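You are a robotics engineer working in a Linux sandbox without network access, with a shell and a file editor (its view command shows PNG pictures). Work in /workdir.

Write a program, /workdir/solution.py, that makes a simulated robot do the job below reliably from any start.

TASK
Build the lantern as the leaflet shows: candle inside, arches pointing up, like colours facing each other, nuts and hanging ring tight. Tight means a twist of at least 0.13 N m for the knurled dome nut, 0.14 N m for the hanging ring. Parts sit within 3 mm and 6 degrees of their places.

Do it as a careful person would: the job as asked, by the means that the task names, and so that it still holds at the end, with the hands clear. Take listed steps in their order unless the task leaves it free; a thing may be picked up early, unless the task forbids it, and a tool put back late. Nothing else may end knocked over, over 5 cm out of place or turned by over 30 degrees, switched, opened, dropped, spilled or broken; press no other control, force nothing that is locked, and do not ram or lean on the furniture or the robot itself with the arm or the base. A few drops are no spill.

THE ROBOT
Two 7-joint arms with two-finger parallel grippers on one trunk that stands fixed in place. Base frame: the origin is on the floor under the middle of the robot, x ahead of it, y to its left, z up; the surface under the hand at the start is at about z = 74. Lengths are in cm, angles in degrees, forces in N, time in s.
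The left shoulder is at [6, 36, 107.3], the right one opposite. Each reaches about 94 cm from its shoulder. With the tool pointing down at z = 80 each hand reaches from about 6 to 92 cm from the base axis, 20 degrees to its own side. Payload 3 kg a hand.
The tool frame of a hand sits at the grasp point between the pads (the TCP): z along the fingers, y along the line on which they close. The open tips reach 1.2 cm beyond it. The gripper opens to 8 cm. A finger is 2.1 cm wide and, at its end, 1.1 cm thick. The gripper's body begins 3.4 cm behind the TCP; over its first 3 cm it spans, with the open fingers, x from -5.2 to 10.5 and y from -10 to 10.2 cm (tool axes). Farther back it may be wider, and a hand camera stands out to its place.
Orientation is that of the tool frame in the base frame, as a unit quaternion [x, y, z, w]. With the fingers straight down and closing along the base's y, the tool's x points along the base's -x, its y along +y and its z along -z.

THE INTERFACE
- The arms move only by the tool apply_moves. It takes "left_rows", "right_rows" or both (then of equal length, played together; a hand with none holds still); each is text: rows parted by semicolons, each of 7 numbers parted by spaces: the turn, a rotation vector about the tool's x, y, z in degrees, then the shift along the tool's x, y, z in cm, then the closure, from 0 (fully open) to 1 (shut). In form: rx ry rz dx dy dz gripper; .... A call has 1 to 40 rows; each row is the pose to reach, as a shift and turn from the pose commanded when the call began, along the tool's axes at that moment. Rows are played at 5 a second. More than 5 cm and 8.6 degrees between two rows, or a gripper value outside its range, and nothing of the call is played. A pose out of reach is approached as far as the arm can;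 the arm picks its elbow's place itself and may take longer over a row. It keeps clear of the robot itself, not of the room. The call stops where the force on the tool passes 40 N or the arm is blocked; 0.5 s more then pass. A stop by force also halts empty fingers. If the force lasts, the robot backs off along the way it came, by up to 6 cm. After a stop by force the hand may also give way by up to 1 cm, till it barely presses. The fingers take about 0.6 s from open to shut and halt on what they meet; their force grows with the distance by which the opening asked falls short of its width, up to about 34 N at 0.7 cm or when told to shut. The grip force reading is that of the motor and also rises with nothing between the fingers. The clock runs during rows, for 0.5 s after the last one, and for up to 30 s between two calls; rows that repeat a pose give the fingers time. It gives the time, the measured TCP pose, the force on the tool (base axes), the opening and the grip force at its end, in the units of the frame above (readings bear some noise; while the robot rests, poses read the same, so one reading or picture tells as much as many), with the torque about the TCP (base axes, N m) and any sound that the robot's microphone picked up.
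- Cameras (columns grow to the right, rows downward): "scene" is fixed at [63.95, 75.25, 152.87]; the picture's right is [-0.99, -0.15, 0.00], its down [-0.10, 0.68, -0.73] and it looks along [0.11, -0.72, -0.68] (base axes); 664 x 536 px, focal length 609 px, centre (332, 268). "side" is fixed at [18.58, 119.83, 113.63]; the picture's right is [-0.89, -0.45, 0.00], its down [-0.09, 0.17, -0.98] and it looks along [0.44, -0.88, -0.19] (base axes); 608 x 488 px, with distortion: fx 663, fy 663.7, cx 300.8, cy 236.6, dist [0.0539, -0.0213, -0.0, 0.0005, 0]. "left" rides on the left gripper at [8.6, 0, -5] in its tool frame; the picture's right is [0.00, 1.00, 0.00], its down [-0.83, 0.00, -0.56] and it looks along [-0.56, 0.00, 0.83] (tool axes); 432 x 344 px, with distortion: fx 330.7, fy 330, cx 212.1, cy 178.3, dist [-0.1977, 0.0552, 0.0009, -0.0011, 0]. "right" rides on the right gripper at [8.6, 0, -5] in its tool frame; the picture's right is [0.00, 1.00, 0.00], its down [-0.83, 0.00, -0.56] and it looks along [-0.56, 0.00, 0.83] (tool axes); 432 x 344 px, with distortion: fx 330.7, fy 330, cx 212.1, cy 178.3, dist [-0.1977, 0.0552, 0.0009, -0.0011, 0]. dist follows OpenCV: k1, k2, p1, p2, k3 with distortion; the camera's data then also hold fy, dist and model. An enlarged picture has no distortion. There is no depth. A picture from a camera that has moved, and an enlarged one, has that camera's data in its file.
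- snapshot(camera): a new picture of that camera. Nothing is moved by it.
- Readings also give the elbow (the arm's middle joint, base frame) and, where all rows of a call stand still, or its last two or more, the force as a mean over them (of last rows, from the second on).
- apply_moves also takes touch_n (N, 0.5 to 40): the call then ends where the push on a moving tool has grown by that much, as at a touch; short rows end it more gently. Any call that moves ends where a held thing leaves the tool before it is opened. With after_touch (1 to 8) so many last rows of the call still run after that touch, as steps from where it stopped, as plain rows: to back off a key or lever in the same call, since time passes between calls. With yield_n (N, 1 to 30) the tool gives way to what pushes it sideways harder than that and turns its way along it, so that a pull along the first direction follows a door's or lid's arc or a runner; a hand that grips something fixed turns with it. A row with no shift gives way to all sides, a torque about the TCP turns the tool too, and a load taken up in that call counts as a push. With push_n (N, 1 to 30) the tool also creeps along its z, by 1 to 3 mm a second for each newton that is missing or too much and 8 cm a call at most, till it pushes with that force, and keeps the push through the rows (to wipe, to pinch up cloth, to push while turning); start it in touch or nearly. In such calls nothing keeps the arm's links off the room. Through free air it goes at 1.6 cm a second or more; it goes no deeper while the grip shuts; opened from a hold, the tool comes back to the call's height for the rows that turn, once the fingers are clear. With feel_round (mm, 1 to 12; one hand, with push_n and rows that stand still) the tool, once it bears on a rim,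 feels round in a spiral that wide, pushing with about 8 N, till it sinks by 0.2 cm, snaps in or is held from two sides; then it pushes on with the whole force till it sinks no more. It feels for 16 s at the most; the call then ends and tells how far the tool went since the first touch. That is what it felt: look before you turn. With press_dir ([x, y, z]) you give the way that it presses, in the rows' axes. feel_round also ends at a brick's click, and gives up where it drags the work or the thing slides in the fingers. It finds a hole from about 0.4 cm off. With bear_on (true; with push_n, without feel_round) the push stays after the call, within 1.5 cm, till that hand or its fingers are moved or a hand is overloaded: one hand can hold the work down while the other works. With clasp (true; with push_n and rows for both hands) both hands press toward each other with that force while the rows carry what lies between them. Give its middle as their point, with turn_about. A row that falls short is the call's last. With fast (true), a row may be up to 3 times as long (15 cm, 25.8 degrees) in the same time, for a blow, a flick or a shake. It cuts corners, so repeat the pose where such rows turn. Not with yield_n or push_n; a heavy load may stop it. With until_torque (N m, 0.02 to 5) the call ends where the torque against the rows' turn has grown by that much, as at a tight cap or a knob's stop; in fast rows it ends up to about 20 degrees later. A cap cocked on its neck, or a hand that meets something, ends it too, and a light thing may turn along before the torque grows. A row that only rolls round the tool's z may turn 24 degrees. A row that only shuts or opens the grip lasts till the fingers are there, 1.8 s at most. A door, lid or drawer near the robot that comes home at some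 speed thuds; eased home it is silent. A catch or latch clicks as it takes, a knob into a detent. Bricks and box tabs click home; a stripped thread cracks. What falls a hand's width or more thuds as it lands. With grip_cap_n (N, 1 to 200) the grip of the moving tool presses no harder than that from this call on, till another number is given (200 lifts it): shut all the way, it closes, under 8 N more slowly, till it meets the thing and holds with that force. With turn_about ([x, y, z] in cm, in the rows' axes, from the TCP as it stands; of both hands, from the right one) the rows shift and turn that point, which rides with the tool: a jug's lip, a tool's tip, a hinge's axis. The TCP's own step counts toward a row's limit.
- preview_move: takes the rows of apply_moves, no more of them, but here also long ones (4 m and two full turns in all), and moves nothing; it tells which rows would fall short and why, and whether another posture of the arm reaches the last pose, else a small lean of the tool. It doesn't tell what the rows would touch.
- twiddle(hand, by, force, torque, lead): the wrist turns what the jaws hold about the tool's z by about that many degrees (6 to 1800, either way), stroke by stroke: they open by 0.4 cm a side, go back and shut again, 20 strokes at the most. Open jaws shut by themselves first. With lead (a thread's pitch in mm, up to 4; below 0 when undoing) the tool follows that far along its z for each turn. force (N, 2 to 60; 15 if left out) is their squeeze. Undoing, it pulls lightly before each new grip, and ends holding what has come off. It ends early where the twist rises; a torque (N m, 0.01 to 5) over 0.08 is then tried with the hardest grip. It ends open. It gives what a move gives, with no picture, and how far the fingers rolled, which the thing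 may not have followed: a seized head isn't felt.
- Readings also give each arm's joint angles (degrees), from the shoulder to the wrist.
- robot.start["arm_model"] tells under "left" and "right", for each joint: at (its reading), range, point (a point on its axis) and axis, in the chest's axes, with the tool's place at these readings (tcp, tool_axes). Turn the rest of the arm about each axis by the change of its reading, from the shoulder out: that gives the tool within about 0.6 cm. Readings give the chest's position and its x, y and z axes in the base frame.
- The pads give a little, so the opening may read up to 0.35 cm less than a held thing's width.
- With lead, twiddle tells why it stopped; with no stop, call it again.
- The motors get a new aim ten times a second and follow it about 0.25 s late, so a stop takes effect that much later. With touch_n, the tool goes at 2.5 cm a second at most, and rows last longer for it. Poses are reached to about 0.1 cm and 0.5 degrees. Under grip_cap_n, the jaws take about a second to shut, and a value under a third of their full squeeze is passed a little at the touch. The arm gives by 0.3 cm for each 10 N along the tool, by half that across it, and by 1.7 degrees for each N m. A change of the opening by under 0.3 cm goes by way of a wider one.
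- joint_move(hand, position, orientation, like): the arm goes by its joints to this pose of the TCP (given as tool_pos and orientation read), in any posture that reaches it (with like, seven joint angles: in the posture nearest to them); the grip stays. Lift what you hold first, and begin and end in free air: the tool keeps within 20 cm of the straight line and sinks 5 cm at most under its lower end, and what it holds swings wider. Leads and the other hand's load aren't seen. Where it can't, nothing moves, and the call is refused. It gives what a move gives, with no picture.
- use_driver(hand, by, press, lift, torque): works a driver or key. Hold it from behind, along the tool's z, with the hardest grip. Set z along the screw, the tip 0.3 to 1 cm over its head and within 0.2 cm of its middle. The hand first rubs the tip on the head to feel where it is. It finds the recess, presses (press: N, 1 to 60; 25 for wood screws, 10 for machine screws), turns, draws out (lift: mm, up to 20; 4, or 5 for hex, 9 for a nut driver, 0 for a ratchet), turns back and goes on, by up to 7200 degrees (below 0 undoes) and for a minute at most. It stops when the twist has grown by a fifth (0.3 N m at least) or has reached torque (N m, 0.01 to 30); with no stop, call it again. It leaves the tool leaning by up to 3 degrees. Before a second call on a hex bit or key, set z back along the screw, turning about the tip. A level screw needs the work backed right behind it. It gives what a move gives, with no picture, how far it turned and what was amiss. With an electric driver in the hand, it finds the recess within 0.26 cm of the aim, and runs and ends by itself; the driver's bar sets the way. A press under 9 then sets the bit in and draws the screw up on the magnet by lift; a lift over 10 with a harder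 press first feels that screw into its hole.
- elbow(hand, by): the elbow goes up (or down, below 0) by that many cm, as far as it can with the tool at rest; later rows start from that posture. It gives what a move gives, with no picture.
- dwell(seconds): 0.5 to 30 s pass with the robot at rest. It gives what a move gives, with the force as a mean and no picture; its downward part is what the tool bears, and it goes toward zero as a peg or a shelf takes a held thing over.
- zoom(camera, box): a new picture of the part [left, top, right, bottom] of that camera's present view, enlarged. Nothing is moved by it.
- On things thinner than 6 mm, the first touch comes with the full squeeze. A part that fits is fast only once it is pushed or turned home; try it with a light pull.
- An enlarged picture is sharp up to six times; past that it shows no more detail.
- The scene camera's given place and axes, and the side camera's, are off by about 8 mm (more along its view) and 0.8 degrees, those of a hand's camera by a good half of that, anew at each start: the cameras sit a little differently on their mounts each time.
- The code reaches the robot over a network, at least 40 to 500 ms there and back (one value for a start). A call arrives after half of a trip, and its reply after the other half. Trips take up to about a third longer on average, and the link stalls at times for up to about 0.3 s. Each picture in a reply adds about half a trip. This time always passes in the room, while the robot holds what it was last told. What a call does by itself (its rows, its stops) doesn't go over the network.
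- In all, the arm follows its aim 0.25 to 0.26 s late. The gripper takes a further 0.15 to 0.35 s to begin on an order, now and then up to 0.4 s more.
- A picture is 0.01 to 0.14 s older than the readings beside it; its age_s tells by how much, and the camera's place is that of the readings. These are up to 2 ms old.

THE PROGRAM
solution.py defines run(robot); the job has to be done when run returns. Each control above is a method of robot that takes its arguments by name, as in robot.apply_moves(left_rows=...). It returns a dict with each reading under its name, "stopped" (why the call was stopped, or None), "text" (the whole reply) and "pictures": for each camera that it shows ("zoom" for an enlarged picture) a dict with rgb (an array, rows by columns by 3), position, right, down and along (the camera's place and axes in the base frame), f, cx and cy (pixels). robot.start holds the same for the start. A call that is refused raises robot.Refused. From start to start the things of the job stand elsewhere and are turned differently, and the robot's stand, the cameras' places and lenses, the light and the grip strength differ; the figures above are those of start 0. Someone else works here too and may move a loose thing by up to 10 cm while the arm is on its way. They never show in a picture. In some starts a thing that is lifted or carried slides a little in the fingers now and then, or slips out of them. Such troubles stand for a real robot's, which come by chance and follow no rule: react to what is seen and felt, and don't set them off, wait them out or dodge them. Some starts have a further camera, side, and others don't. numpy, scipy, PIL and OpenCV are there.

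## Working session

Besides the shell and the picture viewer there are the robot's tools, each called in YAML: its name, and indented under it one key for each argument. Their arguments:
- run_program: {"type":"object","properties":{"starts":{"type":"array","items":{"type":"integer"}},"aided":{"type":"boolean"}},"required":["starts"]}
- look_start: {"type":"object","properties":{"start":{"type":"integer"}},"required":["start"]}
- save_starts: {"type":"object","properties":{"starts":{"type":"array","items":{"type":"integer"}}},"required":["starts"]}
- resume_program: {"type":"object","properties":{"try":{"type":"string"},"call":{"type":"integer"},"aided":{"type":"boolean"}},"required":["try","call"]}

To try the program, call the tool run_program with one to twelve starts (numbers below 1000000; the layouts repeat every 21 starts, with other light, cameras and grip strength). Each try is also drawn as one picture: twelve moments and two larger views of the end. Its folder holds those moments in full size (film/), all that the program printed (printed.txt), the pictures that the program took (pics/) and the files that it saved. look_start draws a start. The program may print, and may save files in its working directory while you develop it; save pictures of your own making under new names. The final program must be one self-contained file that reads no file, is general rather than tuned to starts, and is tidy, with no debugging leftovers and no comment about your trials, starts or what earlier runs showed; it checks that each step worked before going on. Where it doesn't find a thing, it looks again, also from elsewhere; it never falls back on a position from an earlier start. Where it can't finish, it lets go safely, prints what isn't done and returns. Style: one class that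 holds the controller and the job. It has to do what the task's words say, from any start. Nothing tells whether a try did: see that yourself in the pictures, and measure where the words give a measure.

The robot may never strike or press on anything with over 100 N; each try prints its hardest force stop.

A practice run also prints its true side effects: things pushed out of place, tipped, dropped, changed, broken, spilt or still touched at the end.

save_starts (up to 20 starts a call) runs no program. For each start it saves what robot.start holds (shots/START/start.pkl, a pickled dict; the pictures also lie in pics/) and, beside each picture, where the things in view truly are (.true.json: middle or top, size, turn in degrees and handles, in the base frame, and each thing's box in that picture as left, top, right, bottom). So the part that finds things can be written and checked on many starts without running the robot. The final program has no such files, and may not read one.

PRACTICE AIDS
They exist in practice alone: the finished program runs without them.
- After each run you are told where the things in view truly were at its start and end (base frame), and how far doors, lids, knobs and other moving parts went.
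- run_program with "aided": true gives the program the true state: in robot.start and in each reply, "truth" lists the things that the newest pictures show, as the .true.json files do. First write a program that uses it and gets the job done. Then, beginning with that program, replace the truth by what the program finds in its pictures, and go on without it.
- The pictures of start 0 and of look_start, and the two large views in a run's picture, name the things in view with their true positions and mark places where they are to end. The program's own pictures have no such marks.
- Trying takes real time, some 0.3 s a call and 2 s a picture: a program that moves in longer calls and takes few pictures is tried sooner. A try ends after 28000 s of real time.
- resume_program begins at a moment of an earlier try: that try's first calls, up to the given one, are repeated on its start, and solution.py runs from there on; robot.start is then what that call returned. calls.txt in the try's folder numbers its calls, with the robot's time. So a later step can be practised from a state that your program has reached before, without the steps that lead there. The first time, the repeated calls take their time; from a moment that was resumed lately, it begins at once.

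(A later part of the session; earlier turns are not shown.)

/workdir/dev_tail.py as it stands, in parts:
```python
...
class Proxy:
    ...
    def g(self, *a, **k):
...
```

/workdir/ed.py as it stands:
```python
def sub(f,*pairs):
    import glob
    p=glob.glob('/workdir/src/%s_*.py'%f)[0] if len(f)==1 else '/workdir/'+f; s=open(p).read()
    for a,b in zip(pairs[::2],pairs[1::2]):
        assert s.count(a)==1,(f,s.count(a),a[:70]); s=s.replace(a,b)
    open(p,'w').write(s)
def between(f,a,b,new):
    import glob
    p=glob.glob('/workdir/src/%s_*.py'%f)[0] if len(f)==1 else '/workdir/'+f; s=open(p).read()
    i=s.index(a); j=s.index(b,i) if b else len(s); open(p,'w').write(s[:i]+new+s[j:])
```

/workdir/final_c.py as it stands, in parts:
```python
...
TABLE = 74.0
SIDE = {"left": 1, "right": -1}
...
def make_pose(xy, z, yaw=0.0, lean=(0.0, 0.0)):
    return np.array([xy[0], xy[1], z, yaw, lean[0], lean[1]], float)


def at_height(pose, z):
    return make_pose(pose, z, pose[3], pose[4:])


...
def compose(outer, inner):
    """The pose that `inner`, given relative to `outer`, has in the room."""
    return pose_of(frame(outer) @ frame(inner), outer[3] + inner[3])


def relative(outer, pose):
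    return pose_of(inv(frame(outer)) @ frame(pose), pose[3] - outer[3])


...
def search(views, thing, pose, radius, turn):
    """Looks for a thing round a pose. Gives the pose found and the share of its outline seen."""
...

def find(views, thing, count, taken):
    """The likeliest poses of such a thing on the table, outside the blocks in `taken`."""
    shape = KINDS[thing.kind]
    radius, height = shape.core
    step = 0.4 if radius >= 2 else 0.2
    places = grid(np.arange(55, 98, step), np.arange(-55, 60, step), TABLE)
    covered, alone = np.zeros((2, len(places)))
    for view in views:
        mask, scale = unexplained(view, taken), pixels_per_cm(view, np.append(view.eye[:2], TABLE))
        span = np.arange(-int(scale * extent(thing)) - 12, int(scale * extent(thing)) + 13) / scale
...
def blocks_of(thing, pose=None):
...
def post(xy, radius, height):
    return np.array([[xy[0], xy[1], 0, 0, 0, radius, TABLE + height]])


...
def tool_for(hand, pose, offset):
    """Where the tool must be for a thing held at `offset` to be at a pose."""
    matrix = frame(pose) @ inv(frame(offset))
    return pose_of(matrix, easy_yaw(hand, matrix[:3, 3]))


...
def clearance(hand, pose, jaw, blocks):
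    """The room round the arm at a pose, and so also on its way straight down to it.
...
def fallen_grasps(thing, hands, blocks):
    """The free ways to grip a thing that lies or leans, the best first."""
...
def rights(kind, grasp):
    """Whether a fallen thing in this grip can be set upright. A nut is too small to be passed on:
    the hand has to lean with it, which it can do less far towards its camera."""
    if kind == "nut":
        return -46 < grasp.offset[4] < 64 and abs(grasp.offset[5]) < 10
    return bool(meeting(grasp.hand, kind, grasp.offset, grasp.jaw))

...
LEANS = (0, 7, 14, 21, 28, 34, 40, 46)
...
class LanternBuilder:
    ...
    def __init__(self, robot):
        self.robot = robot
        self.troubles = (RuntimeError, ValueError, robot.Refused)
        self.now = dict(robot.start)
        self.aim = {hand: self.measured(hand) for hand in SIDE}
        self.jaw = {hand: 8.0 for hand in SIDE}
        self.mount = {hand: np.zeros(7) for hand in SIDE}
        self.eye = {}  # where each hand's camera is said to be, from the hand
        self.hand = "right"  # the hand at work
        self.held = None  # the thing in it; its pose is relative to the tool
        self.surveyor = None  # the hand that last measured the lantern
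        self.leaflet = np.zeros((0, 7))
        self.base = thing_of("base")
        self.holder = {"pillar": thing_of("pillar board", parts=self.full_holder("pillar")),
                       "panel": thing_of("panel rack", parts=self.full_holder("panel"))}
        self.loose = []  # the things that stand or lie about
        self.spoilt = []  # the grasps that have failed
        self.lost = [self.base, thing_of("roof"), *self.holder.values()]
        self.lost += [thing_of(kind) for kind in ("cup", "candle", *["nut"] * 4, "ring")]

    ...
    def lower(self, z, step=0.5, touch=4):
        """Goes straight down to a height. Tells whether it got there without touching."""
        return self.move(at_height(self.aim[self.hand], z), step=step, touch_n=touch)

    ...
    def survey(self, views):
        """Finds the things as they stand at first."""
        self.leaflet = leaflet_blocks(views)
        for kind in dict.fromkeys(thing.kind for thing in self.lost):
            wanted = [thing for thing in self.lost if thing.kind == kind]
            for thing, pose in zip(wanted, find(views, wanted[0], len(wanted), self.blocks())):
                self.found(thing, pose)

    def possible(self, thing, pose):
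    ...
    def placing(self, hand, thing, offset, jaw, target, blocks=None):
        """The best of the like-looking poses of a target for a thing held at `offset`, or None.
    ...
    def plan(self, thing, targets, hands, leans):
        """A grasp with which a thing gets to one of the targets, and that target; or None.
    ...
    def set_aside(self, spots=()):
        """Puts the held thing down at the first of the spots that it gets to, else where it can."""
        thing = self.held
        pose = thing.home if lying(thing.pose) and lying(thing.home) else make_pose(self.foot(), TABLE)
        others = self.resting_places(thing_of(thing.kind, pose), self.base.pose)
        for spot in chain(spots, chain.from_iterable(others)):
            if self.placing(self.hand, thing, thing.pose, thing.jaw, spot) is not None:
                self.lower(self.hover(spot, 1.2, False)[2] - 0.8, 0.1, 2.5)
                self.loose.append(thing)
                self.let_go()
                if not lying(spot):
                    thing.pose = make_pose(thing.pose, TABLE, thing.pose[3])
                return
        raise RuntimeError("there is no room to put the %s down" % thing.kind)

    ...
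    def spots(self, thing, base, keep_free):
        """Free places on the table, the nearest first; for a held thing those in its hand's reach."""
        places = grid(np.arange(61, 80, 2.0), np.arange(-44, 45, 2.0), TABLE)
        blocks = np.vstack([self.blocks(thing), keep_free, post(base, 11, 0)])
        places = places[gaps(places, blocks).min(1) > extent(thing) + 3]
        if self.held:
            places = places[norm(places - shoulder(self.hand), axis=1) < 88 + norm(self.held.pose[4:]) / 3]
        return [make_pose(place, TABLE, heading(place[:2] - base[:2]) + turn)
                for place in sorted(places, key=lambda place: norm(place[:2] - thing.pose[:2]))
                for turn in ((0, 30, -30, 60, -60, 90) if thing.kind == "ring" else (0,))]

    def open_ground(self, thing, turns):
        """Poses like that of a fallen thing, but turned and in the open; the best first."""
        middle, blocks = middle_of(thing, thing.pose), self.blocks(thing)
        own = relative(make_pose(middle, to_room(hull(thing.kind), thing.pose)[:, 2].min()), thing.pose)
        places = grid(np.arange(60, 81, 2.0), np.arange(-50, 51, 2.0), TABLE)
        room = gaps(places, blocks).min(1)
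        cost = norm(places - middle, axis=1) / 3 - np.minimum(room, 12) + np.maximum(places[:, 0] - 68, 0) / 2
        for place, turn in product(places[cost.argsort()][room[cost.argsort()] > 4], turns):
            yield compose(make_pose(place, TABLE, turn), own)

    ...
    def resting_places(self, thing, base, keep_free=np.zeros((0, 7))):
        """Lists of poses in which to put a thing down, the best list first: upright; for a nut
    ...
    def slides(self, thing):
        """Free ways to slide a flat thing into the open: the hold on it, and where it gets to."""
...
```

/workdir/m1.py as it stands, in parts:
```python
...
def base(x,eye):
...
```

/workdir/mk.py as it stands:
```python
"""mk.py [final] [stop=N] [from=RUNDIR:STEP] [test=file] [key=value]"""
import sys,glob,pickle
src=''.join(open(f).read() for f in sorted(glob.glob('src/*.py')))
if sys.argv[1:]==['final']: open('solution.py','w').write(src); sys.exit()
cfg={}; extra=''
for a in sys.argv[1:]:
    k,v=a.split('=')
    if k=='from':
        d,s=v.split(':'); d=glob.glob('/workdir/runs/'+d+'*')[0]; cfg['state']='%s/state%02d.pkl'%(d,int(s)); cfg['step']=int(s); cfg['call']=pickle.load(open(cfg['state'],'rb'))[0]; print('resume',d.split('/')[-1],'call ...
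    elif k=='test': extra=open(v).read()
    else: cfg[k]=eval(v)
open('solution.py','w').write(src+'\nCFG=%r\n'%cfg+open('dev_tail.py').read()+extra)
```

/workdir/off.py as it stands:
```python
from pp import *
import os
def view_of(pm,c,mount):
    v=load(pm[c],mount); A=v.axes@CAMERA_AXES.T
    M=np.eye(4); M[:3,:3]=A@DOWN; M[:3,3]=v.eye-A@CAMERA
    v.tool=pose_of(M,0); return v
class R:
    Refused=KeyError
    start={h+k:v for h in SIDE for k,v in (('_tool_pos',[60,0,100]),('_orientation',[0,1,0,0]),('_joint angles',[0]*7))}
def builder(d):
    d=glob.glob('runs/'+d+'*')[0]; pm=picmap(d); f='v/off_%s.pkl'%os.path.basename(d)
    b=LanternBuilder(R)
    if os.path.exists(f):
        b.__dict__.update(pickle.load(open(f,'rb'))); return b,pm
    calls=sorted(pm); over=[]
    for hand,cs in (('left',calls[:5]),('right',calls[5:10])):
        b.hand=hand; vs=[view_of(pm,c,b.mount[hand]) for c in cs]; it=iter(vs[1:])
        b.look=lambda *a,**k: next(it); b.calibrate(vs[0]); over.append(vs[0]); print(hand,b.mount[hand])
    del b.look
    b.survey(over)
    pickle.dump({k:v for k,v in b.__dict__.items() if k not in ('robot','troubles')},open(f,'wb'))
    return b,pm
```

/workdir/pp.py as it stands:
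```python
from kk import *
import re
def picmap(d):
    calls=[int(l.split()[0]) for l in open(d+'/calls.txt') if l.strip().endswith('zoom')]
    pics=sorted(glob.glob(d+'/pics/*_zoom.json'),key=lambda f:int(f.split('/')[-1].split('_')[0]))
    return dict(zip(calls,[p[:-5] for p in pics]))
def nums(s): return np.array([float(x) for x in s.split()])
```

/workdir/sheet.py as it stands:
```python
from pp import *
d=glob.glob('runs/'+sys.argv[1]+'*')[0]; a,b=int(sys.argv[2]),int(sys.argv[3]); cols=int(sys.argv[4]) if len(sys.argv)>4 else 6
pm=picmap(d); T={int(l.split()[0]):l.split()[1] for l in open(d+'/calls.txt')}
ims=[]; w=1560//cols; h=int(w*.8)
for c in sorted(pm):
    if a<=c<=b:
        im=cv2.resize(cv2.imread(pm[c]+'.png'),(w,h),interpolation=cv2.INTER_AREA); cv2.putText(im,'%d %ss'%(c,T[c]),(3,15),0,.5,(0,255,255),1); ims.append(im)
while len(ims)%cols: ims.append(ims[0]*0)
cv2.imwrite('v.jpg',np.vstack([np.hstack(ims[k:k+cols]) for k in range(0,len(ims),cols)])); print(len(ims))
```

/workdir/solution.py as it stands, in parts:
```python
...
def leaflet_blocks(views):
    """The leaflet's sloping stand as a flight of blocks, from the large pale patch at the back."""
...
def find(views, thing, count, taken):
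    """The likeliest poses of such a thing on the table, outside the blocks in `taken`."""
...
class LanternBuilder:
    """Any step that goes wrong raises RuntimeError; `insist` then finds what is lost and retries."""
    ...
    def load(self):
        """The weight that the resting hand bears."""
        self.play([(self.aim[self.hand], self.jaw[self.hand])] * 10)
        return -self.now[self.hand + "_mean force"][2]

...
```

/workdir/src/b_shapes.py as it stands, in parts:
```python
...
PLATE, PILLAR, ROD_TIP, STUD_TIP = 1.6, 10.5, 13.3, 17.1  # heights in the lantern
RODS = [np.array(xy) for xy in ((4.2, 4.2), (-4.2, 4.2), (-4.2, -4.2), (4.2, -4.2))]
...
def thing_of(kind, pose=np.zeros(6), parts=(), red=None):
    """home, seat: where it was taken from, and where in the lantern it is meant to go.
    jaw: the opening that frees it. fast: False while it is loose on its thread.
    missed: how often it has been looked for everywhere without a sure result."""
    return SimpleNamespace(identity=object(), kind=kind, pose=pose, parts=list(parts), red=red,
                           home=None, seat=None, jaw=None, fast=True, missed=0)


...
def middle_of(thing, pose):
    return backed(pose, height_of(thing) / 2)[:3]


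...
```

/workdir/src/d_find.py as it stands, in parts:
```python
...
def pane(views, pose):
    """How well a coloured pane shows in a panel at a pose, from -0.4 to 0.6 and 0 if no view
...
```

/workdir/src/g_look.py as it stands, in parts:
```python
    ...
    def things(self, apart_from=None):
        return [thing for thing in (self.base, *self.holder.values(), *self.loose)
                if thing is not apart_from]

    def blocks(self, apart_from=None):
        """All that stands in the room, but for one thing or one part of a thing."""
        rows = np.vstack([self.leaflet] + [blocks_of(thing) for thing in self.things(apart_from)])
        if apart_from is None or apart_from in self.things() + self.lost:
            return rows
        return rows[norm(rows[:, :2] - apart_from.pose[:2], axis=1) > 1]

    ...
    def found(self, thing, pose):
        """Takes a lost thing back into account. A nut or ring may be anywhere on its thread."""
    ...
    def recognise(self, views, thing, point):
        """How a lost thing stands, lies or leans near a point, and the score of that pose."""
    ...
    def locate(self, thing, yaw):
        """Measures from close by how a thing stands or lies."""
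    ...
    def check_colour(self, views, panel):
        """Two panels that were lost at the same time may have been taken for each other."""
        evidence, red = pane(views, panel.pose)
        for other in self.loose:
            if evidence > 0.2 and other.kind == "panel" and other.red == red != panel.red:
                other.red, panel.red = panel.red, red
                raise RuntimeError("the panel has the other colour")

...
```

View /workdir/runs/039_start116/film.png

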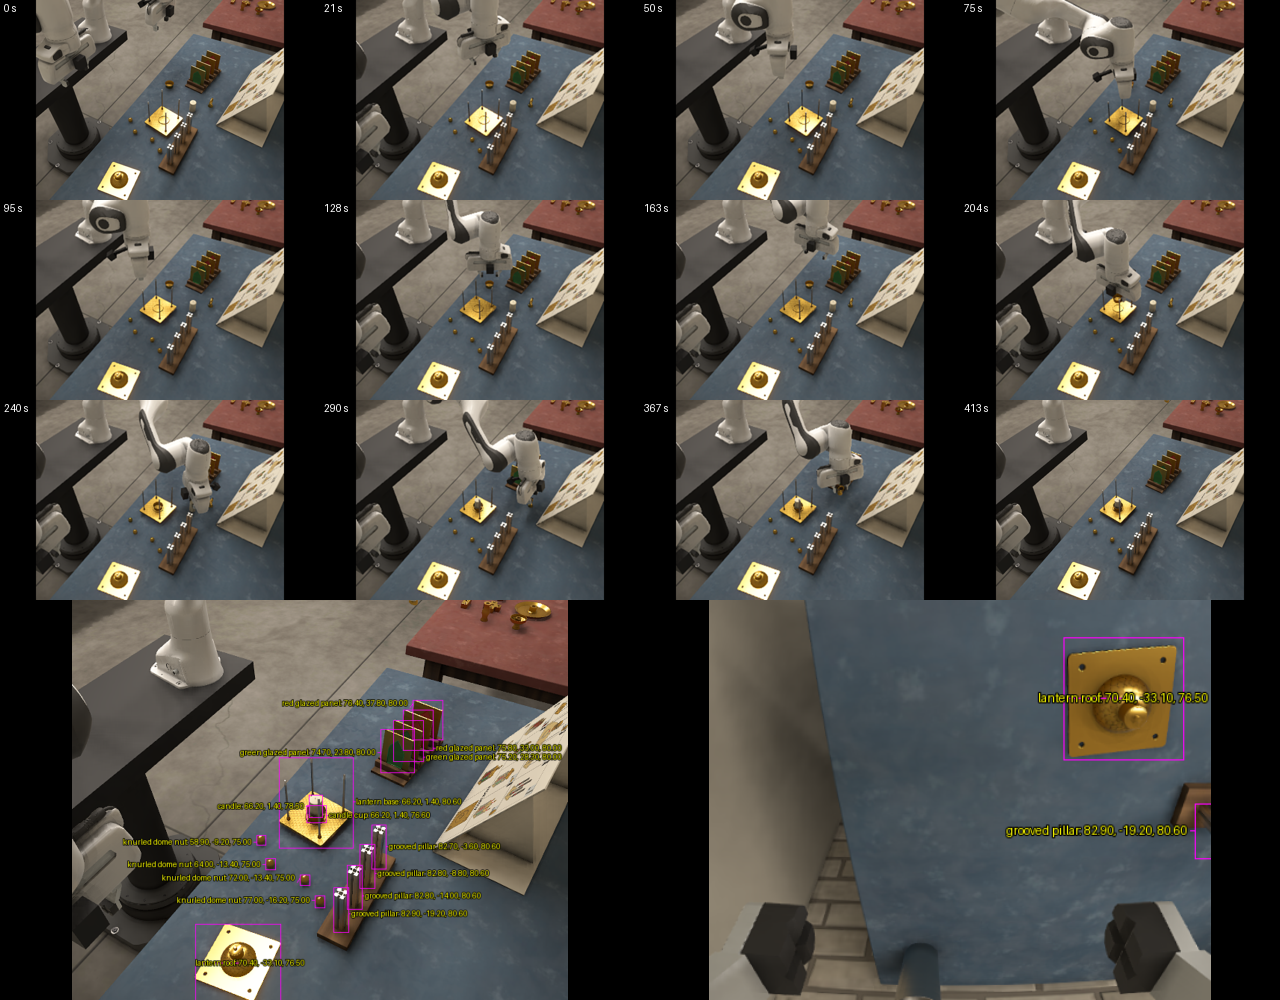

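View /workdir/v.jpg

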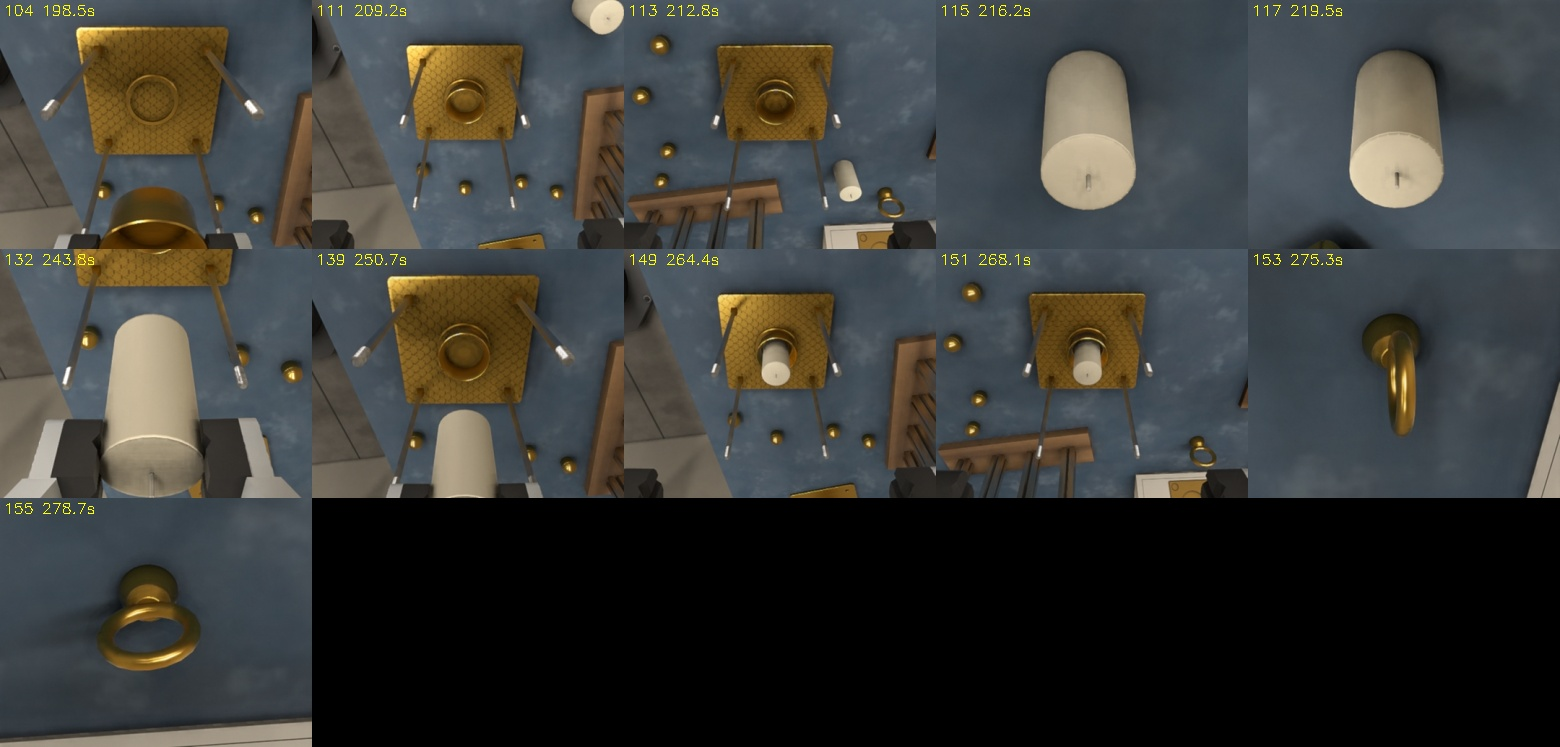

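```bash
cd /workdir && export OMP_NUM_THREADS=1 && python3 - <<'EOF'
from ed import *
sub('f','''        self.spoilt = []  # the grasps that have failed
''','''        self.spoilt = []  # the grasps that have failed
        self.barred = []  # blocks on the places that the hand did not get down to
''')
sub('h','''                self.lower(self.hover(spot, 1.2, False)[2] - 0.8, 0.1, 2.5)
''','''                try:
                    tool = self.hover(spot, 1.2, False)
                except RuntimeError:
                    if self.held:
                        self.barred.append(post(middle_of(thing, spot), 1, 0))
                    raise
                self.lower(tool[2] - 0.8, 0.1, 2.5)
''',
'keep_free, post(base, 11, 0)])','keep_free, post(base, 11, 0), *self.barred])',
'''        middle, blocks = middle_of(thing, thing.pose), self.blocks(thing)
''','''        middle, blocks = middle_of(thing, thing.pose), np.vstack([self.blocks(thing), *self.barred])
''')
EOF
python3 mk.py final
cat > t60.py <<'EOF'
from off import *
b,pm=builder('039_start116'); b.barred=[]; b.hand='left'
b.loose=[t for t in b.loose if t.kind not in('cup','candle')]; b.base.pose=make_pose((66.2,1.4),TABLE,-98)
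ring=[t for t in b.loose if t.kind=='ring'][0]
vs=[view_of(pm,c,b.mount['left']) for c in (153,155)]
for v in vs: v.whole=True
ring.pose=at_height(search(vs,ring,ring.pose,1.5,90)[0],TABLE); print('ring',ring.pose,'rack',b.holder['panel'].pose)
targets=next(b.resting_places(ring,b.base.pose)); g,spot=b.plan(ring,targets,['left'],LEANS); print('grasp',g.tool)
b.loose.remove(ring); b.held,ring.home,ring.pose,ring.jaw=ring,ring.pose,g.offset,g.jaw
b.foot=lambda: compose(g.tool,g.offset)
def hover(target,above,exact=True):
    tool=tool_for('left',b.placing('left',ring,ring.pose,ring.jaw,target),ring.pose)
    print('spot',target[[0,1,3]],'tool',tool,'room to rack %.1f'%clearance('left',tool,ring.jaw,blocks_of(b.holder['panel'])),flush=True)
    raise RuntimeError('blocked')
b.hover=hover
for k in range(5):
    try: b.set_aside([spot]+targets if k==0 else ())
    except RuntimeError as e: print('  ',e)
EOF
cat > t61.py <<'EOF'
from off import *
b,pm=builder('039_start123'); b.barred=[]; b.hand='left'
b.base.pose=make_pose((68.4,-1.1),TABLE,-85)
b.loose=[t for t in b.loose if t.kind=='roof']
b.base.parts=[thing_of('pillar',make_pose(r,PLATE)) for r in RODS]+[thing_of('cup',make_pose((0,0),PLATE)),thing_of('candle',make_pose((0,0),PLATE+.25)),thing_of('panel',relative(b.base.pose,make_pose((64.2,-1.6),TABLE+PLATE,-85)),red=True)]
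b.holder['pillar'].parts=[]; rack=b.holder['panel']; rack.parts=[p for p in rack.parts if compose(rack.pose,p.pose)[1]<27]
t=thing_of('panel',make_pose((66,10),90),red=True); t.home=make_pose((63.4,29.7),74.8); t.seat=make_pose((0,4.2),PLATE); b.lost=[t]
cs=sorted(pm)[-3:]; vs=[view_of(pm,c,b.mount['left']) for c in cs]
for v in vs: v.whole,v.others=True,b.things(t)
pose,score=b.recognise(vs,t,np.array([66,10,76.])); print(cs,'found',middle_of(t,pose),pose,'score %.2f'%score,'pane',pane(vs,pose),flush=True)
b.found(t,pose); it=iter(vs[:2]); b.look=lambda *a,**k: next(it); b.locate(t,0); print('located',middle_of(t,t.pose),t.pose,t.red,flush=True)
o=thing_of('panel',make_pose((70,40),74,0,(90,0)),red=True); t.red=False; b.loose.append(o)
try: b.check_colour(vs,t)
except RuntimeError as e: print(e,t.red,o.red)
b.loose.remove(o)
gs=fallen_grasps(t,SIDE,b.blocks(t)); print('grasps',len(gs),'righting',any(rights('panel',g) for g in gs),'slide',next(b.slides(t),None) is not None)
EOF
(timeout 200 python3 -u t60.py > o60.txt 2>&1 & timeout 200 python3 -u t61.py > o61.txt 2>&1; wait); cat o60.txt o61.txt; head -5 kk.py
```

```text
left [ 0.04  0.01  0.36 -0.4   0.23  0.28  0.06]
right [-0.19  0.52  0.34 -0.72  0.33 -0.05  0.16]
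ring [85.07 14.99 74.   87.4   0.    0.  ] rack [75.8  35.   74.   -8.47  0.    0.  ]
grasp [85.07 14.99 77.2  -2.6  13.99 -0.63]
spot [79.   16.   48.76] tool [ 79.    16.    77.2  -41.24  10.53  -9.23] room to rack 1.7
   blocked
spot [ 63.    18.   100.91] tool [  63.     18.     77.2  -169.09  -13.75   -2.65] room to rack 3.3
   blocked
spot [61.   24.   72.96] tool [ 61.    24.    77.2  -17.04  13.39  -4.1 ] room to rack 5.1
   blocked
spot [ 61.   30.  190.3] tool [ 61.    30.    77.2  -79.7    2.5  -13.77] room to rack 0.6
   blocked
spot [ 61.    36.   158.55] tool [61.   36.   77.2  68.55  5.12 13.03] room to rack 1.3
   blocked
left [ 0.37 -0.22 -0.07 -0.33 -0.47  0.    0.07]
right [-0.22  0.48 -0.53  0.48  0.07 -0.23  0.17]
[516, 518, 520] found [68.05  8.4  75.2 ] [ 69.93  13.19  74.48 162.74  30.    76.3 ] score 0.94 pane (np.float64(0.6), True)
located [68.05  8.38 75.16] [ 69.93  13.18  74.46 162.57  30.06  76.65] True
the panel has the other colour True False
grasps 1 righting True slide True
from vt import *
def kload(f):
    views,tr,more,st=pickle.load(open(glob.glob(f)[0],'rb'))
    for v in views: v.rgb=v.rgb.astype(np.float32)
    b=LanternBuilder.__new__(LanternBuilder); b.__dict__.update(st)
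```

```bash
cd /workdir && python3 - <<'EOF'
import cv2,glob,numpy as np
from pp import picmap
ims=[]
for d in ['038_start105','038_start112','038_start114']+['039_start%d'%n for n in range(117,123)]:
    pm=picmap('runs/'+d)
    for c in sorted(pm)[-2:]:
        im=cv2.resize(cv2.imread(pm[c]+'.png'),(260,208),interpolation=cv2.INTER_AREA); cv2.putText(im,d[-3:],(3,15),0,.5,(0,255,255),1); ims.append(im)
cv2.imwrite('v3.jpg',np.vstack([np.hstack(ims[k:k+6]) for k in range(0,18,6)]))
EOF
```

```text
(no output)
```

View /workdir/v3.jpg

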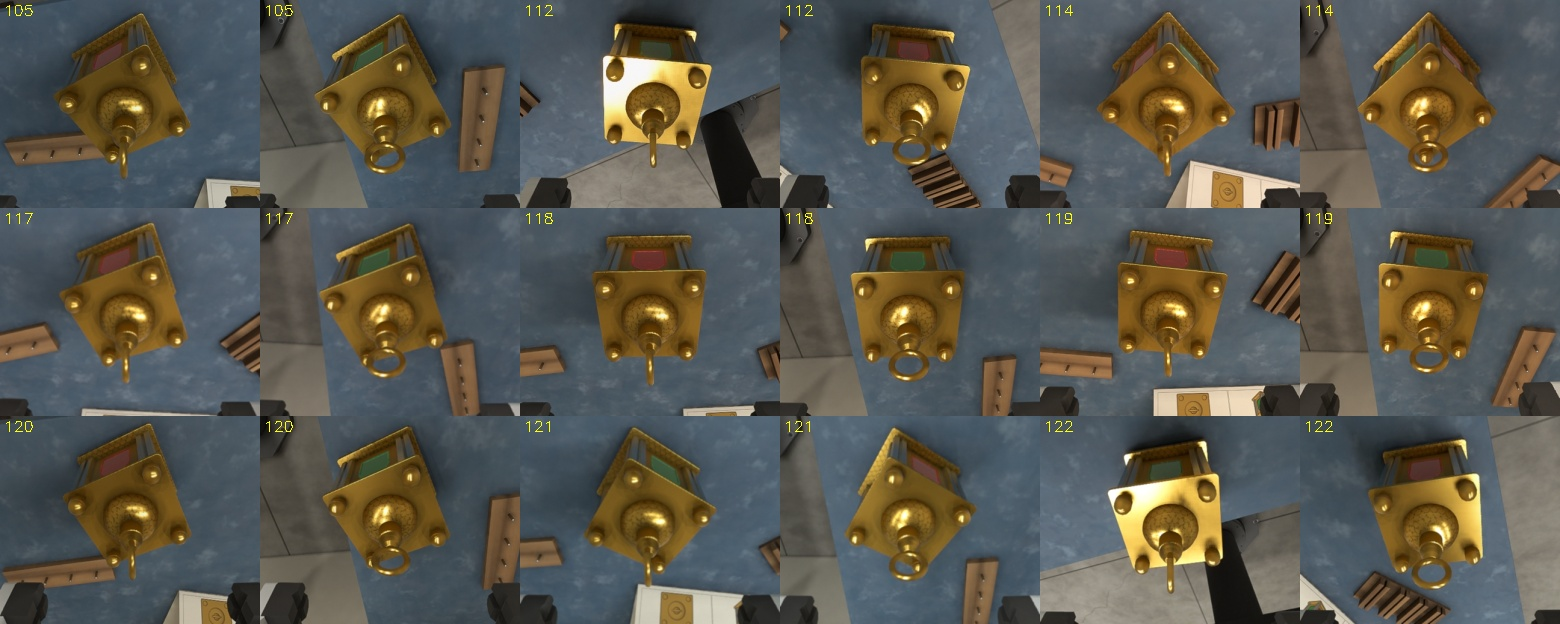

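```bash
cd /workdir && export OMP_NUM_THREADS=1 && cp solution.py final_d.py && cat > t62.py <<'EOF'
from off import *
ds=sorted(glob.glob('runs/03[589]_*'),key=lambda d:'116' not in d)[int(sys.argv[1])::2]
for d in ds:
    n=int(d.split('start')[1]); pm=picmap(d); cs=sorted(pm); b=LanternBuilder(R)
    f='v/off_%s.pkl'%os.path.basename(d); m=pickle.load(open(f,'rb'))['mount'] if os.path.exists(f) else b.mount
    vs=[view_of(pm,cs[0],m['left']),view_of(pm,cs[5],m['right'])]; b.leaflet=leaflet_blocks(vs); out=[]
    for kind,h in b.holder.items():
        p=find(vs,h,1,b.leaflet)[0]; step=h.parts[1].pose[:2]-h.parts[0].pose[:2]
        rs=[search(vs,h,compose(p,make_pose(k*step,0)),0.6,4) for k in (0,-1,1)]
        out.append('%s %s seen %s'%(kind,p[:2].round(1),' '.join('%.2f'%s for _,s in rs)))
    print(n,'cal' if os.path.exists(f) else '   ',*out,flush=True)
EOF
(timeout 75 python3 -u t62.py 0 > o0.txt 2>&1 & timeout 75 python3 -u t62.py 1 > o1.txt 2>&1; wait); cat o0.txt o1.txt; python3 sheet.py 039_start116 1 30 5
```

```text
116 cal pillar [ 82.6 -11.4] seen 0.94 0.57 0.55 panel [75.8 35. ] seen 0.69 0.60 0.94
107     pillar [ 87.  -27.4] seen 0.88 0.57 0.48 panel [71.8 31. ] seen 0.90 0.60 0.71
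122     pillar [ 81.  -29.8] seen 0.92 0.59 0.51 panel [78.2 28.6] seen 0.68 0.58 0.62
111     pillar [ 79.  -26.6] seen 0.84 0.66 0.67 panel [82.2 32.6] seen 0.90 0.64 0.63
105     pillar [ 79. -21.] seen 0.82 0.58 0.45 panel [79.4 31.8] seen 0.67 0.47 0.50
108 cal pillar [ 84.6 -26.6] seen 0.92 0.56 0.52 panel [82.2 27. ] seen 0.75 0.56 0.57
117     pillar [ 82.6 -23.8] seen 0.89 0.53 0.49 panel [80.2 27.8] seen 0.80 0.61 0.62
115     pillar [ 82.6 -25.4] seen 0.88 0.55 0.46 panel [70.2 30.6] seen 0.88 0.69 0.61
113     pillar [ 83.4 -27.4] seen 0.85 0.57 0.51 panel [82.6 33. ] seen 0.73 0.68 0.64
121     pillar [ 83.8 -27.8] seen 0.83 0.58 0.56 panel [78.6 31.4] seen 0.80 0.60 0.63
15
```

View /workdir/v.jpg

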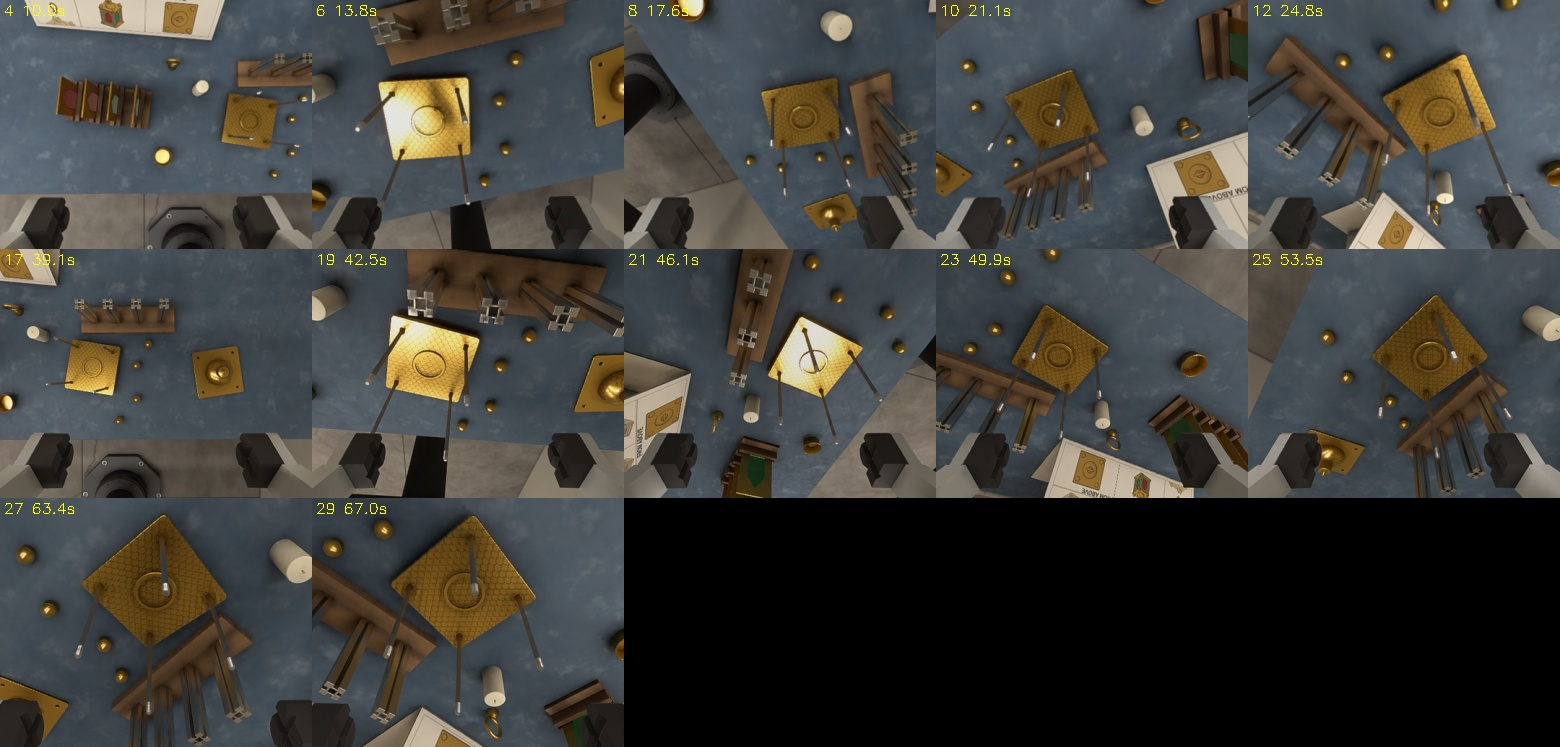

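```bash
cd /workdir && export OMP_NUM_THREADS=1 && python3 - <<'EOF'
from ed import *
sub('d','''def find(views, thing, count, taken):
''','''def in_register(views, rack, pose):
    """A full rack looks much the same when shifted by one of its places. Gives the best pose."""
    pitch = rack.parts[1].pose[:2] - rack.parts[0].pose[:2]
    poses = {k: compose(pose, make_pose(k * pitch, 0)) for k in (0, -1, 1)}
    return poses[max(poses, key=lambda k: search(views, rack, poses[k], 0.6, 4)[1] - 0.1 * abs(k))]


def find(views, thing, count, taken):
''')
sub('g','''len(wanted), self.blocks())):
                self.found(thing, pose)
''','''len(wanted), self.blocks())):
                self.found(thing, in_register(views, thing, pose) if thing.parts else pose)
''')
EOF
python3 mk.py final
cat > t63.py <<'EOF'
from off import *
import solution as S
for d in ('039_start116','039_start123','035_start108'):
    pm=picmap('runs/'+d); cs=sorted(pm); b=S.LanternBuilder(R); b.mount=pickle.load(open('v/off_%s.pkl'%d,'rb'))['mount']
    b.survey([view_of(pm,cs[0],b.mount['left']),view_of(pm,cs[5],b.mount['right'])])
    print(d,'missing',[t.kind for t in b.lost],*[(k,h.pose.round(1)) for k,h in b.holder.items()],[t.kind for t in b.loose],flush=True)
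EOF
(timeout 150 python3 -u t63.py > o0.txt 2>&1 & timeout 170 python3 -u mock.py 3 0.3 1 > o1.txt 2>&1; wait); cat o0.txt; tail -3 o1.txt; diff final_c.py solution.py; awk 'length>112' solution.py; grep -n "open(\|pickle\|truth\|CFG" solution.py
```

```text
039_start116 missing [] ('pillar', array([ 82.6, -11.4,  74. ,  89.4,  -0. ,  -0. ])) ('panel', array([75.1, 30.3, 74. , -8.5, -0. , -0. ])) ['roof', 'cup', 'candle', 'nut', 'nut', 'nut', 'nut', 'ring']
039_start123 missing [] ('pillar', array([ 86.2, -27. ,  74. , -56.5,  -0. ,  -0. ])) ('panel', array([63.4, 27.4, 74. ,  0. , -0. , -0. ])) ['roof', 'cup', 'candle', 'nut', 'nut', 'nut', 'nut', 'ring']
035_start108 missing [] ('pillar', array([ 84.6, -26.6,  74. ,  55.2,  -0. ,  -0. ])) ('panel', array([82.2, 27. , 74. ,  5.7, -0. , -0. ])) ['roof', 'cup', 'candle', 'nut', 'nut', 'nut', 'nut', 'ring']
Trouble: the cup slipped out of the fingers.
The lantern is built.
start 3 robot s 1988 calls 769 cpu 74 in place 16 of 16 [67.46 -1.11 58.39]
627,628c627,629
<     poses = [pose] + [compose(pose, make_pose((0, 0), 10.4, 0, (0, 180)))] * lying(pose)
<     pose = max(poses, key=lambda option: pane(views, option)[0])
---
>     if lying(pose):
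>         reversed_pose = compose(pose, make_pose((0, 0), 10.4, 0, (0, 180)))
>         pose = max(pose, reversed_pose, key=lambda option: pane(views, option)[0])
631a633,639
> def in_register(views, rack, pose):
>     """A full rack looks much the same when shifted by one of its places. Gives the best pose."""
>     pitch = rack.parts[1].pose[:2] - rack.parts[0].pose[:2]
>     poses = {k: compose(pose, make_pose(k * pitch, 0)) for k in (0, -1, 1)}
>     return poses[max(poses, key=lambda k: search(views, rack, poses[k], 0.6, 4)[1] - 0.1 * abs(k))]
> 
> 
973a982
>         self.barred = []  # blocks on the places that the hand did not get down to
1250c1259
<                 self.found(thing, pose)
---
>                 self.found(thing, in_register(views, thing, pose) if thing.parts else pose)
1621c1630,1636
<                 self.lower(self.hover(spot, 1.2, False)[2] - 0.8, 0.1, 2.5)
---
>                 try:
>                     tool = self.hover(spot, 1.2, False)
>                 except RuntimeError:
>                     if self.held:
>                         self.barred.append(post(middle_of(thing, spot), 1, 0))
>                     raise
>                 self.lower(tool[2] - 0.8, 0.1, 2.5)
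1652c1667
<         blocks = np.vstack([self.blocks(thing), keep_free, post(base, 11, 0)])
---
>         blocks = np.vstack([self.blocks(thing), keep_free, post(base, 11, 0), *self.barred])
1662c1677
<         middle, blocks = middle_of(thing, thing.pose), self.blocks(thing)
---
>         middle, blocks = middle_of(thing, thing.pose), np.vstack([self.blocks(thing), *self.barred])
```

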